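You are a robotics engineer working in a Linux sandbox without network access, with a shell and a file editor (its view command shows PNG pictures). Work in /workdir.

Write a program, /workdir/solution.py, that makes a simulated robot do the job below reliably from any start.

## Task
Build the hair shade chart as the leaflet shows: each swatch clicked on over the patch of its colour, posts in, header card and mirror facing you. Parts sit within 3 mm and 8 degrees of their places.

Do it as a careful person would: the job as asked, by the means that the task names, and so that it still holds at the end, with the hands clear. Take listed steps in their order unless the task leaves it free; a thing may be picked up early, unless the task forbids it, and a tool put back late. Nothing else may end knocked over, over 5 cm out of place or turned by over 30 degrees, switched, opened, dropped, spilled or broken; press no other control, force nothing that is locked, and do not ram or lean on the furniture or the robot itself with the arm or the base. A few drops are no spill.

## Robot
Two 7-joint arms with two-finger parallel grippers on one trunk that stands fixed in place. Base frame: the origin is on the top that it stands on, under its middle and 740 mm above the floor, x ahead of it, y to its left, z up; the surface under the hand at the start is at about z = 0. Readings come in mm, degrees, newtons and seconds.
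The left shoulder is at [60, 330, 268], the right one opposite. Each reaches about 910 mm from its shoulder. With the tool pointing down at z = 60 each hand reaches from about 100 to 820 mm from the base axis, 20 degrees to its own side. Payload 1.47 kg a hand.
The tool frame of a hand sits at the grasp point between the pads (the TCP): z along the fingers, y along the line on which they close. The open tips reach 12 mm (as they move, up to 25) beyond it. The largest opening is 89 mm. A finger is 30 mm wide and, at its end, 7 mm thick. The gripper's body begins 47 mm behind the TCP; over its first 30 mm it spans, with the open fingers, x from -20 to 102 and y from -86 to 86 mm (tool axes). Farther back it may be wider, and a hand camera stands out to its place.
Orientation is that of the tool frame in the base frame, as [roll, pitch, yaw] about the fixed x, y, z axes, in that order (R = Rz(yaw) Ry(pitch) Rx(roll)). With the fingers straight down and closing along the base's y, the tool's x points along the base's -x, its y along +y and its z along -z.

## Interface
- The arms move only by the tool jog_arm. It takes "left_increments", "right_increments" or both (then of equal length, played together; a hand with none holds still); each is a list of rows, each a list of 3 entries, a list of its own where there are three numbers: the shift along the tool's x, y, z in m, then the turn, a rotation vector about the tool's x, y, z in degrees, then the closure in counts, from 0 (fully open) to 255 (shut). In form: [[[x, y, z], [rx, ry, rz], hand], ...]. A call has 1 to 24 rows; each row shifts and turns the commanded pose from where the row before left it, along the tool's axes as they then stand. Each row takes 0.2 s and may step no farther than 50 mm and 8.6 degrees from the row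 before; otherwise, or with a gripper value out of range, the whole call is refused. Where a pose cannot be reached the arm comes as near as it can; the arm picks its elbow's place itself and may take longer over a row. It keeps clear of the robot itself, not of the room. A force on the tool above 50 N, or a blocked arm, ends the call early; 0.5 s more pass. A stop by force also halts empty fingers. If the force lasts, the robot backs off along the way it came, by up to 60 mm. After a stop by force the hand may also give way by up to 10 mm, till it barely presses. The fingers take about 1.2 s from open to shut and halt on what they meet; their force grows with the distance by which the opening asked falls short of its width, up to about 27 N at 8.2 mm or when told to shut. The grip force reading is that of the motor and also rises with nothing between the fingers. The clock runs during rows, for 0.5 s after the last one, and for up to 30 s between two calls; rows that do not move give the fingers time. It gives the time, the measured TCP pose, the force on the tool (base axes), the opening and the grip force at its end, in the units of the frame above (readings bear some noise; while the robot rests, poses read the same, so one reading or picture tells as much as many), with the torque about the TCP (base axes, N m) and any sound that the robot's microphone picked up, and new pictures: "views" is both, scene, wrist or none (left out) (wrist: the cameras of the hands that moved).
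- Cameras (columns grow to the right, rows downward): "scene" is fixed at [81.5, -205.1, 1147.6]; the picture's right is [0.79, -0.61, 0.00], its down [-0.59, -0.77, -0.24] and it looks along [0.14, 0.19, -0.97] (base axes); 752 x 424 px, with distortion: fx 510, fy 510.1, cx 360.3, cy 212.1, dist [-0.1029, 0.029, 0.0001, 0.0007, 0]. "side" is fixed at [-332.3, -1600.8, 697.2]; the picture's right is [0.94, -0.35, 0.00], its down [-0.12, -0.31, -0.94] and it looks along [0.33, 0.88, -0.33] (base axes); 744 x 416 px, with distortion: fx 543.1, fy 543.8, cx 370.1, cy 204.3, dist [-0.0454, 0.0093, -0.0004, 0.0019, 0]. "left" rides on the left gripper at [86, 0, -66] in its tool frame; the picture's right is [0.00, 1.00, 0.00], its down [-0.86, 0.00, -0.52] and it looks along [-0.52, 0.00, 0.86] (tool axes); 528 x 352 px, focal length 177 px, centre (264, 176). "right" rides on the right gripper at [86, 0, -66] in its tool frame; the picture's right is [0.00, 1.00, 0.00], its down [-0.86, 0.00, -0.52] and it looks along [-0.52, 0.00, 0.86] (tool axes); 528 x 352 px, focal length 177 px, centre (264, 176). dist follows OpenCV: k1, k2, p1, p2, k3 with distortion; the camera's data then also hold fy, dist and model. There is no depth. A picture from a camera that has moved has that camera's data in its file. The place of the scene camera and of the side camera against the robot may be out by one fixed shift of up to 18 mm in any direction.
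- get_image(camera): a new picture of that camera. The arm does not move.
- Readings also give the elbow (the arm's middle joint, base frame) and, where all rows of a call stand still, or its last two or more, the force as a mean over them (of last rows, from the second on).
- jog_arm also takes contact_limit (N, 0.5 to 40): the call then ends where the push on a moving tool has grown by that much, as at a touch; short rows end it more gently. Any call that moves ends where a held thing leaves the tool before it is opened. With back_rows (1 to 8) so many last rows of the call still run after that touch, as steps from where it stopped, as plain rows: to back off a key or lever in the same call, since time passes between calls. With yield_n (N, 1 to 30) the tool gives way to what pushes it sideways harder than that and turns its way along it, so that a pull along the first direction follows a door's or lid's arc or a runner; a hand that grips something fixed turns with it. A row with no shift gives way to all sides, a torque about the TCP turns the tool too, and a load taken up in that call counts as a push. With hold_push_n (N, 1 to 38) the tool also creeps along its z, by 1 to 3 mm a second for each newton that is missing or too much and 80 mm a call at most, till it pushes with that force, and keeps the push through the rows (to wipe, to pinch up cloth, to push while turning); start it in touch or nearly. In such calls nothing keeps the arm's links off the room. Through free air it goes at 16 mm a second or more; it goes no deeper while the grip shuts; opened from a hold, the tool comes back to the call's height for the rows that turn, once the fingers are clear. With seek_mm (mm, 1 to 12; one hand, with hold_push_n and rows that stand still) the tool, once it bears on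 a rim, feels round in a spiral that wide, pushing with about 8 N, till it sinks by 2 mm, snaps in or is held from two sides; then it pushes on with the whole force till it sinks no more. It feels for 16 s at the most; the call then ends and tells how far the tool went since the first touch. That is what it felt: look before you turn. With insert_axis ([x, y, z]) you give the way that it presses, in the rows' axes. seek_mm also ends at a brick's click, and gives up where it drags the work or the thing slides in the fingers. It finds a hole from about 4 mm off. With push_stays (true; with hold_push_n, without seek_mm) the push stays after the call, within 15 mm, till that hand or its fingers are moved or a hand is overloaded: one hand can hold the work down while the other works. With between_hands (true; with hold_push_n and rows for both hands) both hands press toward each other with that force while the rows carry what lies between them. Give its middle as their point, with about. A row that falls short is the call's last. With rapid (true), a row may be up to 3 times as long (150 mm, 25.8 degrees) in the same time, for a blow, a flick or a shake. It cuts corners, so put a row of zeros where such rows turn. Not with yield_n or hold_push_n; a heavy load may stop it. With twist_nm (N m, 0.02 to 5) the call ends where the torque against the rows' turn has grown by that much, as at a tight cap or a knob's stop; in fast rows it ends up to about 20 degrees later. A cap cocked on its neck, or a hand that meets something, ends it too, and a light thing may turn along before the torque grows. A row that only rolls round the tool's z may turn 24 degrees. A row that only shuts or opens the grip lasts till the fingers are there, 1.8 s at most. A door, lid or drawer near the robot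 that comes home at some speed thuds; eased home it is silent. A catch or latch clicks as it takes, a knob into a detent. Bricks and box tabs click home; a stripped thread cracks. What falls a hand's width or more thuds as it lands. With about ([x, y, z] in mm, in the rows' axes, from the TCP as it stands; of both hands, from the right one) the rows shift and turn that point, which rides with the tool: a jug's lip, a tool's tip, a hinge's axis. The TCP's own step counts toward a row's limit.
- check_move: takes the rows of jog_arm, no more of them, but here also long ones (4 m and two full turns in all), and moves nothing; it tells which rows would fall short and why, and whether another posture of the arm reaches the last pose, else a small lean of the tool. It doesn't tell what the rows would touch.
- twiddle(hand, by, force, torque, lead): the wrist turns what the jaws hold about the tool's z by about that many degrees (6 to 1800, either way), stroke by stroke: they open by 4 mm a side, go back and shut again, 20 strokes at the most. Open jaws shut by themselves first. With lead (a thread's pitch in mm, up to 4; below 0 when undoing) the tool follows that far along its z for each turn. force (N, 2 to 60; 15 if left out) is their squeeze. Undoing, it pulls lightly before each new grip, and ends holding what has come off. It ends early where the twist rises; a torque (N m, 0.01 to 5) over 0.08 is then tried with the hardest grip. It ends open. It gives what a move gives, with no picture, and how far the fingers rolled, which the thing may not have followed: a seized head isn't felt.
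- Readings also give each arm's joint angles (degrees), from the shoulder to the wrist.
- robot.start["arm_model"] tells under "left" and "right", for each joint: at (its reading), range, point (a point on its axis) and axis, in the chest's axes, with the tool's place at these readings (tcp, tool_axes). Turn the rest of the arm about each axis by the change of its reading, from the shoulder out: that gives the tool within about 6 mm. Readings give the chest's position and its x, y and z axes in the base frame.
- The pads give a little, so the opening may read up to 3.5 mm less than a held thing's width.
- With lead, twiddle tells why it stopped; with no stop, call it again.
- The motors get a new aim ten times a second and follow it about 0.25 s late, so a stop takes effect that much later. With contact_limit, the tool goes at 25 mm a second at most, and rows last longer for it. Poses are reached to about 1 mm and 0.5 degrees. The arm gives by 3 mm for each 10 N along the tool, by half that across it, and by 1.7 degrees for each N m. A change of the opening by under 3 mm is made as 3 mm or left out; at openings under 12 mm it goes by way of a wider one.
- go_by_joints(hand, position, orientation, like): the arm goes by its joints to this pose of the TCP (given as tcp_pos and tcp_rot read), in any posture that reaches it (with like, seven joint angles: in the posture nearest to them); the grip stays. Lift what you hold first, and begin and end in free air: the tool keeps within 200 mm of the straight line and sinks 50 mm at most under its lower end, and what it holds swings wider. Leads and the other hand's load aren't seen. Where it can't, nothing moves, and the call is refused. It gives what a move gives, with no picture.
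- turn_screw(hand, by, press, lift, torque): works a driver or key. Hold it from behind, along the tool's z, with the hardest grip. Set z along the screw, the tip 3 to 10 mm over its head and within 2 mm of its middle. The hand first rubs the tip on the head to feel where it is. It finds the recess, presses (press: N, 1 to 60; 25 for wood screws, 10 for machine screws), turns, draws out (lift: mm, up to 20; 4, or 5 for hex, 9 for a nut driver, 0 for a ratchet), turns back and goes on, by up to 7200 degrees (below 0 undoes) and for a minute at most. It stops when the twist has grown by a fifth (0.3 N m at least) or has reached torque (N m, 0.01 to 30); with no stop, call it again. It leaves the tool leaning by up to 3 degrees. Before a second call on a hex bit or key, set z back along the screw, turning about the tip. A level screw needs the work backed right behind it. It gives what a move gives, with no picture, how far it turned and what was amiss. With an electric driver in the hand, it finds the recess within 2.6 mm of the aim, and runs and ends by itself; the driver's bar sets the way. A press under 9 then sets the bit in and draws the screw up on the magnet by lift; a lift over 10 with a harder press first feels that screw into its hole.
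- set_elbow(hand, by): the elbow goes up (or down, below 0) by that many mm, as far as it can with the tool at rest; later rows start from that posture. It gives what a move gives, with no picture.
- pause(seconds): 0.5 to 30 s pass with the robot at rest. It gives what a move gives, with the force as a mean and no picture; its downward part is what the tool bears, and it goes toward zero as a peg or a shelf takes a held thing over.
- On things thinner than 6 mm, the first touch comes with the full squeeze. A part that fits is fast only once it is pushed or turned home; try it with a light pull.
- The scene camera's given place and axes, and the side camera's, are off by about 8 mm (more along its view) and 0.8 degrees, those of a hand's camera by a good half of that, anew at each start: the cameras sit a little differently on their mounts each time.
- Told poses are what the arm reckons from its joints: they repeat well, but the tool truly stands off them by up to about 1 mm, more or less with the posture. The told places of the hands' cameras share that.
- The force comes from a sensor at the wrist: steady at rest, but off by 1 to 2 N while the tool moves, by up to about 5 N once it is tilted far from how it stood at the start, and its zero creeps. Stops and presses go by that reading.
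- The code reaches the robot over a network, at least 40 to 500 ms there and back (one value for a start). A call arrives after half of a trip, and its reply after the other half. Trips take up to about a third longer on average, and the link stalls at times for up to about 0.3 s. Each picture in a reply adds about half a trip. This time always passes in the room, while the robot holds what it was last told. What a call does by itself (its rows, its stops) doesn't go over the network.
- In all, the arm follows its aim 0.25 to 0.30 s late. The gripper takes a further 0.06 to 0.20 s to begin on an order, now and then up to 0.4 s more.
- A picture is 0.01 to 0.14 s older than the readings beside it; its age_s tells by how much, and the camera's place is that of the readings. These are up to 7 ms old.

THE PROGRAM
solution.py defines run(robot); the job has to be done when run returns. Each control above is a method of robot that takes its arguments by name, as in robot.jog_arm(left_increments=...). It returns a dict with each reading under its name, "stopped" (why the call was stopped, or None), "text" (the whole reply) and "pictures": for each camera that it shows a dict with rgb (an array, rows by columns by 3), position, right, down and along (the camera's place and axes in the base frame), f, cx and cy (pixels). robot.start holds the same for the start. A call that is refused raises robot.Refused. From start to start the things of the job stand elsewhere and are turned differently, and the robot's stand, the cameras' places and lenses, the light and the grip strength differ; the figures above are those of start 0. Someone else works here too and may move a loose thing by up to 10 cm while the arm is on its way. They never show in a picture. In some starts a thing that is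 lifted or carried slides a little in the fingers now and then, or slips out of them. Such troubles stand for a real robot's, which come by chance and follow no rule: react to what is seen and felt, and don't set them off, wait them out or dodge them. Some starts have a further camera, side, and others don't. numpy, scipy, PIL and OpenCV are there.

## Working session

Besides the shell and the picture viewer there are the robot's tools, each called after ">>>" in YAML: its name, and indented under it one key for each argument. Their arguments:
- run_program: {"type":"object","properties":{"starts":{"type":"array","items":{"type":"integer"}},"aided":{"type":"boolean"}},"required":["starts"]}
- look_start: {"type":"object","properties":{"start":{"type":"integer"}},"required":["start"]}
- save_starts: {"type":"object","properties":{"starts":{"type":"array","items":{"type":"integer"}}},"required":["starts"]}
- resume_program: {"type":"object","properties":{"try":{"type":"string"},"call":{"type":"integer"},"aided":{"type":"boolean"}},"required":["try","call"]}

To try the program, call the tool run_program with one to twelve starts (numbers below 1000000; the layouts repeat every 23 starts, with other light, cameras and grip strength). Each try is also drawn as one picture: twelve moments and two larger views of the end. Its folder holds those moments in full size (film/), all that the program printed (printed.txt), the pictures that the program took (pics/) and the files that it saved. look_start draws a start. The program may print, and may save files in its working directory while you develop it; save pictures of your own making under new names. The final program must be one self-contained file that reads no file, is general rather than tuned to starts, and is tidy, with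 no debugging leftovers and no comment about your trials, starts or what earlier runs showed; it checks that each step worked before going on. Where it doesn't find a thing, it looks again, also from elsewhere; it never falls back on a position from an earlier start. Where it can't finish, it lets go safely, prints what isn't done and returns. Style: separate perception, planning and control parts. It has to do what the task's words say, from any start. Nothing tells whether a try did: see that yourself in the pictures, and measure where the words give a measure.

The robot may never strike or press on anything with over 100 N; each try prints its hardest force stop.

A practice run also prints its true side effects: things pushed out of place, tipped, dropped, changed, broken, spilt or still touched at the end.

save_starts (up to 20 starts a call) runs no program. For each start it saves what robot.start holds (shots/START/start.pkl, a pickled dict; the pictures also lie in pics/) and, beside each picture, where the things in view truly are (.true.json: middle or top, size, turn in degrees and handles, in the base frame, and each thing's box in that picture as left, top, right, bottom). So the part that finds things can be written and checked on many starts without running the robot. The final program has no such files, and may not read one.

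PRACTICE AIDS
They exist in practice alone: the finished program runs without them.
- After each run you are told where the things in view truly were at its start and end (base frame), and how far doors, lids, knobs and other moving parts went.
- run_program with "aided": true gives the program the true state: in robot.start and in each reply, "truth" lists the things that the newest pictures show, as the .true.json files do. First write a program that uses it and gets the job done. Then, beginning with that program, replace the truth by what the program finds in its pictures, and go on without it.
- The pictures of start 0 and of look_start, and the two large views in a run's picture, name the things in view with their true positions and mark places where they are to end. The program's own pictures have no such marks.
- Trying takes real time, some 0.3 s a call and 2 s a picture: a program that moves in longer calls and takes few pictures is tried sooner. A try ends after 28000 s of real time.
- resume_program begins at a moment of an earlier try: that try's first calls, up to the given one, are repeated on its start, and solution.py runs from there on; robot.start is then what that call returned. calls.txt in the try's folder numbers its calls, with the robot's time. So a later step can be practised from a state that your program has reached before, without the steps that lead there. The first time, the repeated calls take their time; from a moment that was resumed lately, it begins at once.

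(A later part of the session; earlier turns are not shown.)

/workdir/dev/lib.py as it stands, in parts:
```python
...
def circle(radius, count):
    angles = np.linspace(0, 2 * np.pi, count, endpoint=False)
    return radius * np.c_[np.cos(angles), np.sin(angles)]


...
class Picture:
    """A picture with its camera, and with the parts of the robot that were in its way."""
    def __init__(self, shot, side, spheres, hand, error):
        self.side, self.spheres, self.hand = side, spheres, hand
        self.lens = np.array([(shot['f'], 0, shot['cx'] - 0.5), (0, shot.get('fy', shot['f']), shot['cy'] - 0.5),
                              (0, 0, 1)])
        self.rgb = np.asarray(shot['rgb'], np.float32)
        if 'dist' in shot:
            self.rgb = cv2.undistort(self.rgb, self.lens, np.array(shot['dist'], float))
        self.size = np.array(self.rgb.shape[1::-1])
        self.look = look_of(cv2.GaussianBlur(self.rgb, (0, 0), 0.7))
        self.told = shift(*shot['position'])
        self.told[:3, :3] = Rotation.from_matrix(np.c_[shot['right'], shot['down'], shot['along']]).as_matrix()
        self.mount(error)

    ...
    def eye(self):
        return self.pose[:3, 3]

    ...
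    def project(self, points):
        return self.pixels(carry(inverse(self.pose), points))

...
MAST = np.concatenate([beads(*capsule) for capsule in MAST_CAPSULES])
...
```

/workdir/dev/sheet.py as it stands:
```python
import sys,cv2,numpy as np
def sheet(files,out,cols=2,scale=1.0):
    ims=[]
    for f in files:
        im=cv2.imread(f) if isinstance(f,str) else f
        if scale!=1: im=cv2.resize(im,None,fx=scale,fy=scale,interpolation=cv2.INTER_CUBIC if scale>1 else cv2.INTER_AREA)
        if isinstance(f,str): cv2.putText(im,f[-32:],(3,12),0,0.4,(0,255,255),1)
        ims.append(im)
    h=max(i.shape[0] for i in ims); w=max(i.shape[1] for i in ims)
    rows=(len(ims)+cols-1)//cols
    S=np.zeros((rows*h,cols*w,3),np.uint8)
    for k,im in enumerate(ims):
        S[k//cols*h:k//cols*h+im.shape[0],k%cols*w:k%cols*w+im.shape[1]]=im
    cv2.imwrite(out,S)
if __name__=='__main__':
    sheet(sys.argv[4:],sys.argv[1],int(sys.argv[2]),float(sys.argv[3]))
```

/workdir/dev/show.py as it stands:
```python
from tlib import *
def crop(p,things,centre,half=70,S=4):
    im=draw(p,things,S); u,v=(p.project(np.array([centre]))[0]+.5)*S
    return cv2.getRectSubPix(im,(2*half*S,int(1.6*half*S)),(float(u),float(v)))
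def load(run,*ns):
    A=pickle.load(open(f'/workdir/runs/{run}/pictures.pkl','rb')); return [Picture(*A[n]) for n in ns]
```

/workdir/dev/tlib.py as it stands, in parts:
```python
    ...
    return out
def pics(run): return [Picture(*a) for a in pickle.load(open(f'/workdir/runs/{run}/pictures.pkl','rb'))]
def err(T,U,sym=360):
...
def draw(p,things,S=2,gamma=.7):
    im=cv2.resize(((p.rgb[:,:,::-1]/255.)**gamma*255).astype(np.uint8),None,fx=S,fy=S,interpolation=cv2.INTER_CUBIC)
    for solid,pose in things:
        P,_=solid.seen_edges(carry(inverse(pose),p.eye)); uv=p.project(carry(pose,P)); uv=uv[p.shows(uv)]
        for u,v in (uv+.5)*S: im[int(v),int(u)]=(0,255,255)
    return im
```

```bash
cd /workdir
cat > dev/brief.sh <<'EOF'
#!/bin/bash
# short view of logs: dev/brief.sh runs/015_*
for d in "$@"; do echo "== $d: refused $(grep -c REFUSED $d/log.txt) drags $(grep -c DRAG $d/log.txt) two-cam $(grep -c 'in hand 2' $d/log.txt) $(grep cpu $d/log.txt | cut -c1-8)"; grep -n "TROUBLE\|NONE\|SITS.*False\|INSPECT.*False\|Error\|left the\|out of reach\|above 50\|blocked" $d/log.txt | grep -v "run_path\|raise \|REFUSED\|slipped out" | sed 's/ F \[.*\] w / w /' | cut -c1-${W:-150} | head -${N:-12}; done
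EOF
dev/brief.sh runs/022_*
```

```text
== runs/022_start11: refused 0 drags 2 two-cam 7 cpu 77.0
== runs/022_start12: refused 26 drags 1 two-cam 5 cpu 113.
110:TROUBLE there is no clear way for the left arm
236:TROUBLE the fingers did not close on the swatch for patch 3
== runs/022_start14: refused 0 drags 0 two-cam 5 cpu 30.4
== runs/022_start15: refused 4 drags 1 two-cam 7 cpu 41.5
20:TROUBLE there is no clear way for the right arm
30:  #25 64s jo r [-30.8  99.6 639.9] w 88.8    {'right hand out of reach, approached as far as the arm can': "row 8 (row 8: the arm would meet the ro
32:TROUBLE the right arm cannot get to where it should
== runs/022_start16: refused 1 drags 0 two-cam 7 cpu 37.6
62:  #52 95s go r [375.1  89.7  98.6] w 0.0   stopped (right hand): the held thing left the tool; the commanded pose 
63:TROUBLE the right arm was stopped on its way
129:TROUBLE the swatch for patch 1 is lost
272:TROUBLE the fingers did not close on the swatch for patch 7
498:TROUBLE the swatch for patch 1 is lost
== runs/022_start18: refused 0 drags 0 two-cam 5 cpu 31.4
105:  #81 176s go r [371.  -10.3  98.6] w 0.0  [ -8. -12.   1.  16.  -0.  -4. -18.] stopped (right hand): the held thing left the tool; the commanded 
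106:TROUBLE the right arm was stopped on its way
== runs/022_start19: refused 5 drags 1 two-cam 5 cpu 37.2
144:TROUBLE the fingers did not close on the swatch for patch 4
== runs/022_start2: refused 19 drags 0 two-cam 7 cpu 59.5
82:  #62 161s jo l [238.8 178.8 650.1] w 88.8    {'left hand out of reach, approached as far as the arm can': "row 18 (row 18: the arm would meet the 
83:  #63 162s jo l [238.9 178.8 650.1] w 88.8    {'left hand out of reach, approached as far as the arm can': "row 1 (row 1: the arm would meet the ro
84:  #64 163s jo l [238.9 178.8 650.1] w 88.8    {'left hand out of reach, approached as far as the arm can': "row 1 (row 1: the arm would meet the ro
86:TROUBLE the left arm cannot get to where it should
99:TROUBLE there is no clear way for the right arm
144:  #109 277s jo l [256.3 227.5 627.4] w 88.8    {'left hand out of reach, approached as far as the arm can': "row 9 (row 9: the arm would meet the 
145:  #110 278s jo l [256.3 227.6 627.4] w 88.8    {'left hand out of reach, approached as far as the arm can': "row 1 (row 1: the arm would meet the 
146:  #111 279s jo l [256.3 227.6 627.4] w 88.8    {'left hand out of reach, approached as far as the arm can': "row 1 (row 1: the arm would meet the 
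148:TROUBLE the left arm cannot get to where it should
== runs/022_start20: refused 15 drags 2 two-cam 9 cpu 114.
22:TROUBLE there is no clear way for the left arm
37:  #32 76s jo r [-117.3  150.4  532.3] w 88.8    {'right hand out of reach, approached as far as the arm can': "row 3 (row 3: the arm would meet the
39:TROUBLE the right arm cannot get to where it should
44:TROUBLE there is no clear way for the right arm
114:TROUBLE the fingers did not close on the swatch for patch 2
241:  #169 411s jo r [ 310.4 -113.7  538.3] w 34.3    {'right hand out of reach, approached as far as the arm can': 'row 9 (row 9: the arm would meet 
242:  #170 412s jo r [ 310.7 -113.9  538.2] w 34.3    {'right hand out of reach, approached as far as the arm can': 'row 1 (row 1: the arm would meet 
243:  #171 413s jo r [ 310.7 -113.9  538.2] w 34.3    {'right hand out of reach, approached as far as the arm can': 'row 1 (row 1: the arm would meet 
245:TROUBLE the right arm cannot get to where it should
== runs/022_start21: refused 1 drags 0 two-cam 5 cpu 34.1
25:TROUBLE there is no clear way for the right arm
206:TROUBLE the fingers did not close on the swatch for patch 7
== runs/022_start22: refused 0 drags 0 two-cam 8 cpu 39.5
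== runs/022_start3: refused 1 drags 0 two-cam 7 cpu 44.3
30:TROUBLE there is no clear way for the left arm
```

```bash
cd /workdir && sed -n 103,135p runs/022_start18/log.txt | cut -c1-190; echo; grep -n "force" runs/022_start16/log.txt | grep -v "changed by as much" | cut -c1-220; cat runs/022_start16/printed.txt | head -5; grep -i "force\|stop" runs/022_start16/calls.txt | head
```

```text
  #79 172s jo r [ 338.2 -140.6   81.2] F [-0.2 -0.3 -0.7] T [0.04, -0.03, 0.03] w 26.0    
  #80 174s go l [279.1 203.2 630.3] F [-0.9  1.1 -1.3] T [-0.19, -0.19, -0.04] w 34.4    
  #81 176s go r [371.  -10.3  98.6] F [-4.2  4.1 -0.4] T [-0.42, -0.41, 0.02] w 0.0  [ -8. -12.   1.  16.  -0.  -4. -18.] stopped (right hand): the held thing left the tool; the commanded po
TROUBLE the right arm was stopped on its way
TROUBLE the swatch for patch 3 slipped out
TROUBLE the swatch for patch 3 slipped out
  #82 177s jo r [375.1 -17.1  98.3] F [-0.1 -0.3 -0.4] T [0.04, -0.01, 0.01] w 34.0    
  #83 179s jo r [374.6 -17.1 157.9] F [-0.4 -0.5 -0.5] T [0.06, -0.05, 0.01] w 34.0    
SEARCH ['swatch for patch 3']
  #84 181s jo r [375.  -17.  158.1] F [-0.2 -0.4 -0.2] T [0.04, -0.03, 0.0] w 88.8    
  #85 182s go r [398.9 -59.1 210.5] F [-0.1 -0.4 -1.2] T [0.09, 0.04, -0.01] w 88.8    
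  #86 picture 28 right [ 452.7 -155.7  239. ]
  #87 186s go r [362.6 -23.7 217.6] F [ 0.1 -0.3 -0.6] T [0.04, 0.02, 0.01] w 88.8    
  #88 picture 29 right [410.3  58.3 282.5]
  #89 189s go r [314.4 -10.2 210.1] F [-0.5 -0.2  0.1] T [0.03, -0.08, 0.01] w 88.8    
  #90 picture 30 right [201.9  -9.4 238.3]
parts [('swatch', '[361.3 -86.1   0. ] h-71.3 t0.0')]
PLAN swatch for patch 3 [361.3 -86.1   0. ] h-71.3 t0.0 right grip 5  cost 8.9 = g1.6 p6.4 q0.0 -> [374.9  82.   18. ] h-90.0 t0.0
  #91 192s jo r [314.7 -10.1 209.9] F [-0.3 -0.3  0.2] T [0.02, -0.04, 0.02] w 41.2    
  #92 196s go r [364.6 -85.2 146.7] F [ 0.2 -0.2 -0.5] T [0.0, 0.07, 0.02] w 41.2    
  #93 picture 31 right [465.6 -51.4 188.2]
     fit [-0.1 -0.2  0.   0.   0.  -0.1] 0.99
  #94 197s jo r [364.9 -85.1 146.8] F [ 0.2 -0.3 -0.7] T [0.02, 0.07, 0.01] w 41.2    
  #95 203s jo r [364.7 -84.7  31.1] F [ 0.  -0.4 -1. ] T [0.04, 0.04, 0.01] w 41.2 {'contact_limit': 5.0}   
  #96 204s jo r [364.7 -84.8  31.3] F [-0.2 -0.4 -0.6] T [0.03, 0.04, 0.03] w 26.0    
  #97 206s jo r [364.6 -85.2  84. ] F [ 0.  -0.4 -1.1] T [0.01, 0.04, 0.01] w 26.0    
  #98 208s go r [378.3  82.4 101.2] F [ 0.1 -0.4 -1. ] T [0.03, 0.04, 0.02] w 26.0    
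  #99 picture 32 right [484.9  82.  143.1]
   board offset [ 0.3  0.6 -0.1  0.  -0.   0. ]
   in hand 1 [ 0.4  0.   0.  -0.  -0.  -0.1] 0.9 
  #100 210s jo r [378.1  82.6  59.3] F [ 0.2 -0.3 -0.6] T [0.04, 0.04, 0.01] w 26.0 {'contact_limit': 5.0}   
  #101 214s jo r [377.3  82.   49.2] F [-0.2  0.2  0.5] T [0.07, 0.08, 0.01] w 26.0 {'hold_push_n': 24, 'seek_mm': 4}  row 8: it sank and bears again, or is held from two sides; the command 
  #102 215s jo r [377.3  81.9  49.1] F [ 0.1 -0.3 -0.5] T [0.03, 0.05, 0.02] w 34.4    

146:  #124 206s jo r [375.6  35.5  54.2] F [0.1 0.  0.3] T [-0.01, 0.02, 0.0] w 26.0 {'hold_push_n': 24, 'seek_mm': 4}  row 4: the force on the tool passed its limit at 50 N (the readings ar {'the right ': [0.0, -0.4, -0
Trouble: the swatch for patch 1 is lost.
Trouble: the swatch for patch 1 is lost.
Not fitted: swatch for patch 1.
```

```bash
cd /workdir && grep -h "out of reach" runs/022_*/log.txt | sed "s/ F \[.*\] w / w /; s/hand out of reach, approached as far as the arm can//" | cut -c1-170 | awk 'NR%2==1'; grep -h REFUSED runs/022_start{2,12,20,15,19}/log.txt | sed 's/array//g; s/it found no way there; nothing moved//; s/  */ /g' | cut -c1-210 | awk 'NR%4==1'
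```

```text
  #25 64s jo r [-30.8  99.6 639.9] w 88.8    {'right ': "row 8 (row 8: the arm would meet the robot's body; short by 15.0 mm and 1.0 degrees)"}
  #63 162s jo l [238.9 178.8 650.1] w 88.8    {'left ': "row 1 (row 1: the arm would meet the robot's body; short by 4.0 mm and 1.0 degrees)"}
  #109 277s jo l [256.3 227.5 627.4] w 88.8    {'left ': "row 9 (row 9: the arm would meet the robot's body; short by 4.0 mm and 1.0 degrees)"}
  #111 279s jo l [256.3 227.6 627.4] w 88.8    {'left ': "row 1 (row 1: the arm would meet the robot's body; short by 4.0 mm and 1.0 degrees)"}
  #169 411s jo r [ 310.4 -113.7  538.3] w 34.3    {'right ': 'row 9 (row 9: the arm would meet the other arm; short by 4.0 mm and 1.0 degrees)'}
  #171 413s jo r [ 310.7 -113.9  538.2] w 34.3    {'right ': 'row 1 (row 1: the arm would meet the other arm; short by 5.0 mm and 1.0 degrees)'}
REFUSED [307.4 459.1 664.5] (([-80.6, -25.5, -0.8, 69.7, -4.6, 106.1, 5.7]), ([-23.4, -30.3, -0.8, 76.5, -3.3, 104.1, 4. ]), ([17.3, 13.8, 12.4, 13.3, 16.7, 22.4, 30.1]))
REFUSED [307.4 459.1 664.5] (([-80.6, -25.5, -0.8, 69.7, -4.6, 106.1, 5.7]), ([-23.4, -30.3, -0.8, 76.5, -3.3, 104.1, 4. ]), ([17.3, 13.8, 12.4, 13.3, 16.7, 22.4, 30.1]))
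REFUSED [259.2 203.9 653.1] (([-112. , -39.5, 17.5, 72.2, 46.8, 121.9, -33.2]), ([-11. , -39.8, 8.8, 81.1, 23.4, 111. , -16.6]), ([ 16.1, -5.9, -20.1, -21.8, -10.4, 10.2, 35.2]))
REFUSED [180.2 539.5 610. ] (([-82.2, -24.6, -3.7, 72.9, -2.3, 124.2, 2.8]), ([-55.6, -27.1, -2.1, 75.7, -1.3, 120.2, 1.5]), ([20.1, 18.2, 16.6, 15.5, 14.8, 14.6, 14.8]))
REFUSED [ 59.9 76.5 630.1] (([-113.2, -39.6, 20.8, 74.5, 36.5, 130.4, -39.1]), ([ 90., -40., 0., 90., 0., 100., 0.]), ([ 17.3, -19.9, -10.4, 35.8, 86.8, 122.2, 106.5]))
REFUSED [ 235.5 -333.1 831. ] (([-69.6, -31.9, 1.8, 48.9, 8.9, 112.4, -3.6]), ([-36.6, -30.6, -8. , 50.1, 37.6, 108.5, 3.7]), ([19.5, 22.9, 27.2, 32.2, 37.9, 44. , 50.5]))
REFUSED [ 309.8 -285.7 630.1] (([-44.4, -22.6, -21.4, 50.7, 106.7, 123.6, 10. ]), ([ 10., -40., 0., 90., 0., 100., 0.]), ([52. , 40.5, 37.9, 44.9, 61.1, 85.6, 66.1]))
REFUSED [ 309.8 -285.7 630.1] (([-44.4, -22.6, -21.4, 50.7, 106.7, 123.6, 10. ]), ([ 10., -40., 0., 90., 0., 100., 0.]), ([52. , 40.5, 37.9, 44.9, 61.1, 85.6, 66.1]))
REFUSED [ 246.9 -286.4 688.3] (([-109.3, -33.7, 7.1, 60.2, 69.2, 146.6, -51.9]), ([-53.1, -33.4, 3.5, 64.1, 42. , 131.8, -34.4]), ([24.6, 17.3, 12.7, 11.3, 13.1, 18. , 25.6]))
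REFUSED [ 279.7 -203. 630.1] (([-97.7, -34.7, 2.3, 59.6, 77.2, 154.2, -54.5]), ([ 30., -40., 0., 90., 0., 100., 0.]), ([12.6, 5.6, 16.6, 41.6, 73.4, 70. , 23.3]))
REFUSED [ 447.5 -398. 395.5] (([ 48.5, -14.9, 1.1, 104.7, 0.3, 90.3, -0.5]), ([-10., -15., 0., 105., 0., 90., 0.]), ([30.7, 74.3, 81.9, 78. , 73.1, 67.9, 39.5]))
REFUSED [ 447.5 -398. 395.5] (([ 48.5, -14.9, 1.1, 104.7, 0.3, 90.3, -0.5]), ([-10., -15., 0., 105., 0., 90., 0.]), ([30.7, 74.3, 81.9, 78. , 73.1, 67.9, 39.5]))
REFUSED [-189.5 178.3 646.7] (([100.6, -5.5, 5.8, 82.5, 5.3, 82.1, 130.5]), ([103.7, 3.3, 8.8, 61.2, 10.5, 73.4, 130.8]), ([18.1, 20.4, 23.6, 27.3, 29.7, 31.1, 31.9]))
REFUSED [ 434.2 -330. 460.7] (([-30.1, -15. , 0.2, 105.1, -0.2, 89.9, 0. ]), ([ -0.1, -21.2, 0.2, 101.3, -0.2, 92.4, 0. ]), ([40.4, 40.4, 41. , 42.5, 44.8, 47.8, 51.7]))
REFUSED [ 59.8 -76.2 630. ] (([ -5.1, -30.7, 19.9, 97.5, 13.9, 96.8, -13.2]), ([ 90., -40., 0., 90., 0., 100., 0.]), ([ 35.8, 61. , 87.1, 106.7, 84.6, 77. , 88.9]))
REFUSED [-117.1 86.3 653. ] (([ 26.6, -16.3, 27.3, 77.9, 9.7, 97.4, 16.8]), ([ 33.6, -18.8, 55.7, 62.3, 19.5, 94.1, 24.7]), ([56.3, 28.1, 16.7, 43.4, 63.4, 72.8, 24.1]))
REFUSED [ 430.2 -121.5 143.7] (([ 72.7, 57.2, 1.8, 52.1, 25.8, 57.2, 112. ]), ([ 56.5, 18.7, 0. , 113. , -38.8, 38.6, -94.7]), ([ 34. , 80.1, 101.6, 104.9, 108.3, 95.4, 90. ]))
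REFUSED [ 430.2 -121.5 143.7] (([ 72.7, 57.2, 1.8, 52.1, 25.8, 57.2, 112. ]), ([ 56.5, 18.7, 0. , 113. , -38.8, 38.6, -94.7]), ([ 34. , 80.1, 101.6, 104.9, 108.3, 95.4, 90. ]))
```

```bash
cd /workdir && sed -n 62,80p runs/022_start16/log.txt | grep picture; grep -n "picture" runs/017_start4/log.txt | sed -n '24,34p' | cut -c1-60 | tr '\n' ';'; grep -n "SEARCH" runs/017_start4/log.txt; cd dev; python - <<'EOF'
from show import *
P=load('022_start16',20,21,22,23,24,25)+load('019_start13',47,48,49)
ims=[cv2.resize(draw(p,[],1),None,fx=.9,fy=.9)[:230] for p in P]
cv2.imwrite('/workdir/v/a.png',np.vstack([np.hstack(ims[i:i+3]) for i in (0,3,6)]))
EOF
```

```text
  #57 picture 22 right [299.1  91.  277.3]
  #60 picture 23 left [512.9 169.7 241.2]
  #63 picture 24 left [375.5 -67.8 241.1]
  #65 picture 25 left [ 347.9 -148.9  420.4]
94:  #75 picture 26 right [ 492.9 -249.2  235.9];96:  #77 picture 27 right [483.3  32.8 235.8];98:  #79 picture 28 right [ 331.6 -115.9  278.4];103:  #82 picture 29 right [ 233.9 -103.7  210.7];115:  #89 picture 30 right [ 246.6 -125.   278.3];117:  #91 picture 31 right [398.9  24.  235.8];119:  #93 picture 32 right [ 407.6 -258.4  235.8];126:  #98 picture 33 left [ 244.8 -100.4  208. ];137:  #104 picture 34 left [ 254.  -119.7  276. ];139:  #106 picture 35 left [ 350.6 -179.   276.2];141:  #108 picture 36 left [396.3   8.4 238.2];69:SEARCH ['swatch for patch 1']
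91:SEARCH ['swatch for patch 1']
112:SEARCH ['swatch for patch 1']
134:SEARCH ['swatch for patch 1']
205:SEARCH ['swatch for patch 3']
```

View /workdir/v/a.png

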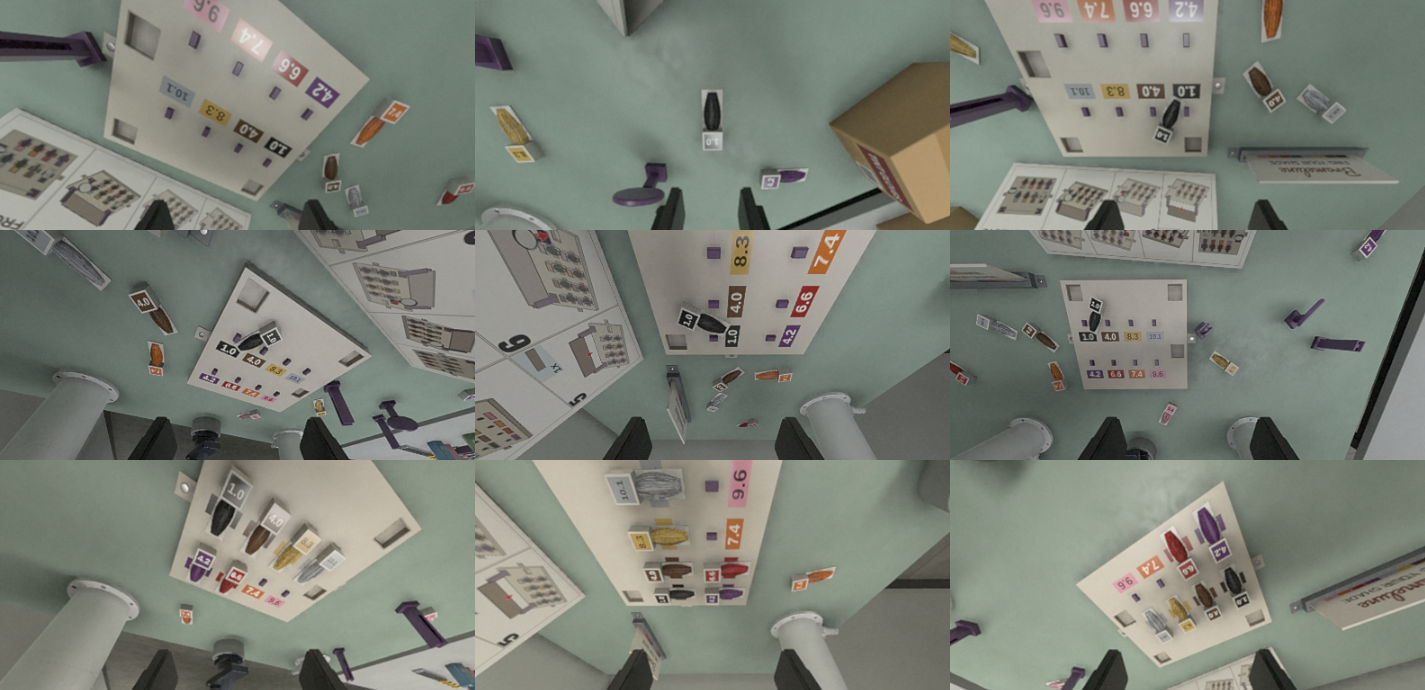

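```bash
cd /workdir/dev && python - <<'EOF'
from tlib import *
ims=[]
for s in range(25):
    st=pickle.load(open(f'/workdir/shots/{s}/start.pkl','rb'))
    print(s,np.round(st['pictures']['scene']['position']).astype(int).tolist(),'side' in st['pictures'],st.get('head pan, tilt',''),end=' | ')
    if 'side' in st['pictures'] and len(ims)<6 and s in (0,2,10,12,15,20,19,5,6,7,8,9):
        p=Picture(st['pictures']['side'],None,MAST[:1],[],np.eye(4)); im=draw(p,[],1)
        for x,y,z,r in MAST:
            u,v=p.project(np.array([[x,y,z]]))[0]; d=np.linalg.norm(p.eye-[x,y,z])
            cv2.circle(im,(int(u),int(v)),int(r*p.lens[0,0]/d),(0,255,255),1) if int(z)%3==0 else None
        cv2.putText(im,str(s),(5,20),0,.7,(0,0,255),2); ims.append(cv2.resize(im,(600,340)))
cv2.imwrite('/workdir/v/a.png',np.vstack([np.hstack(ims[i:i+2]) for i in (0,2,4)]))
EOF
```

```text
0 [82, -205, 1148] True  | 1 [660, -328, 1425] True  | 2 [229, 64, 1133] True  | 3 [40, -98, 1127] True  | 4 [-16, -130, 1143] True  | 5 [347, 158, 1130] True  | 6 [446, -58, 1141] True  | 7 [233, 18, 1223] True  | 8 [-83, 12, 764] True [8.6, 62.1] | 9 [448, 175, 1105] True  | 10 [-88, 8, 760] True [6.7, 64.9] | 11 [-213, 411, 1428] True  | 12 [-1, 74, 1138] True  | 13 [-106, 105, 1078] True  | 14 [410, -92, 1144] True  | 15 [73, -139, 1066] True  | 16 [266, 130, 1220] True  | 17 [373, 122, 1143] True  | 18 [39, -64, 1143] True  | 19 [325, 161, 1456] True  | 20 [410, -162, 1488] True  | 21 [13, 64, 1130] True  | 22 [337, 206, 1130] True  | 23 [573, 29, 1104] True  | 24 [88, -260, 1114] True  | 
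```

View /workdir/v/a.png

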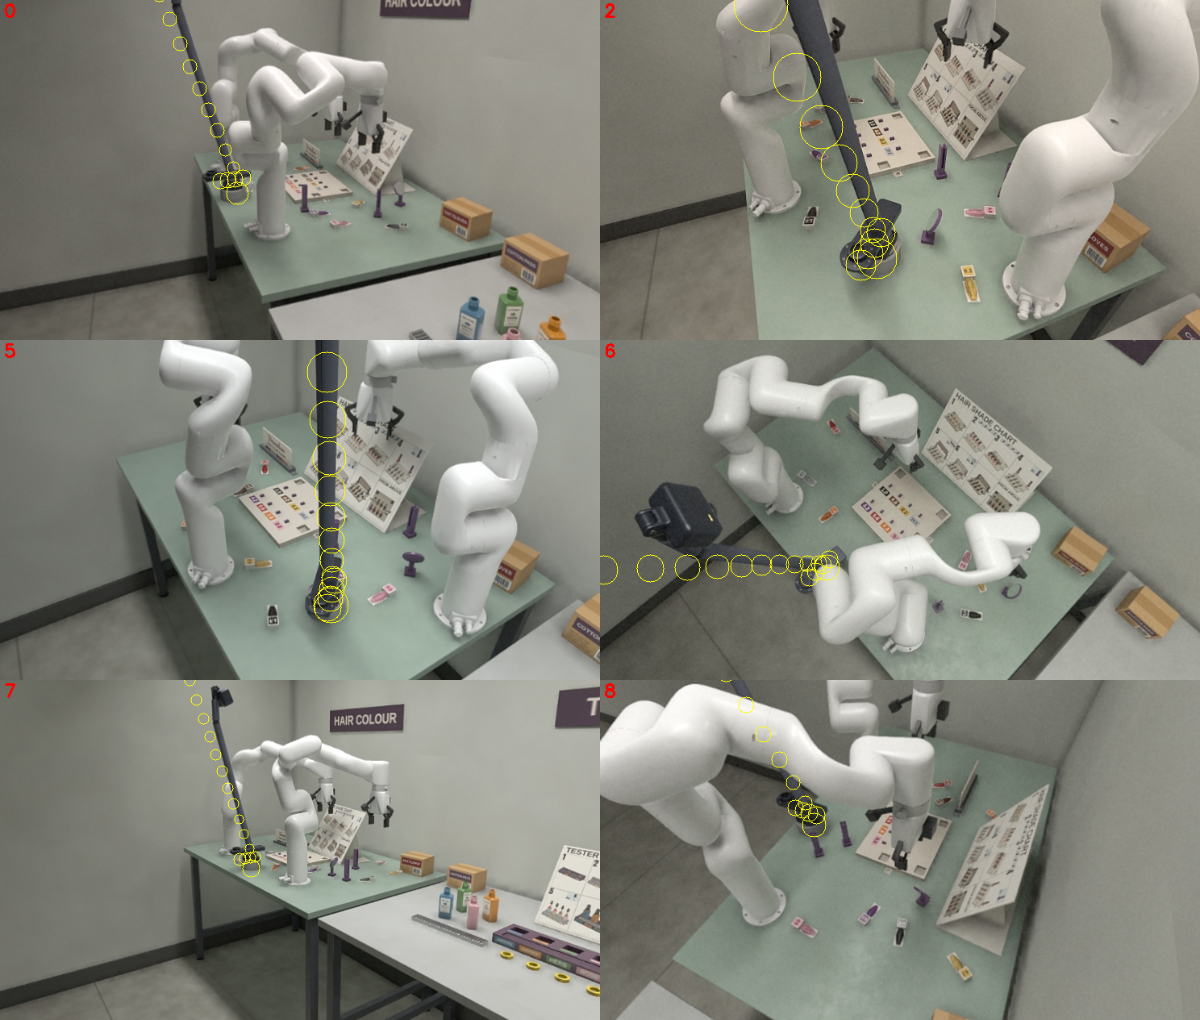

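```bash
cd /workdir && ls && wc -l src/*.py
```

```text
dev
pics
runs
shots
solution.py
src
start0
v
  166 src/a_head.py
   92 src/b_shapes.py
  130 src/c_picture.py
  139 src/c_search.py
   72 src/d_world.py
  143 src/d_xfind.py
  110 src/e_planning.py
  157 src/f_planner.py
  186 src/g_grips.py
  147 src/h_control.py
  167 src/i_lookout.py
  277 src/j_job.py
 1786 total
```

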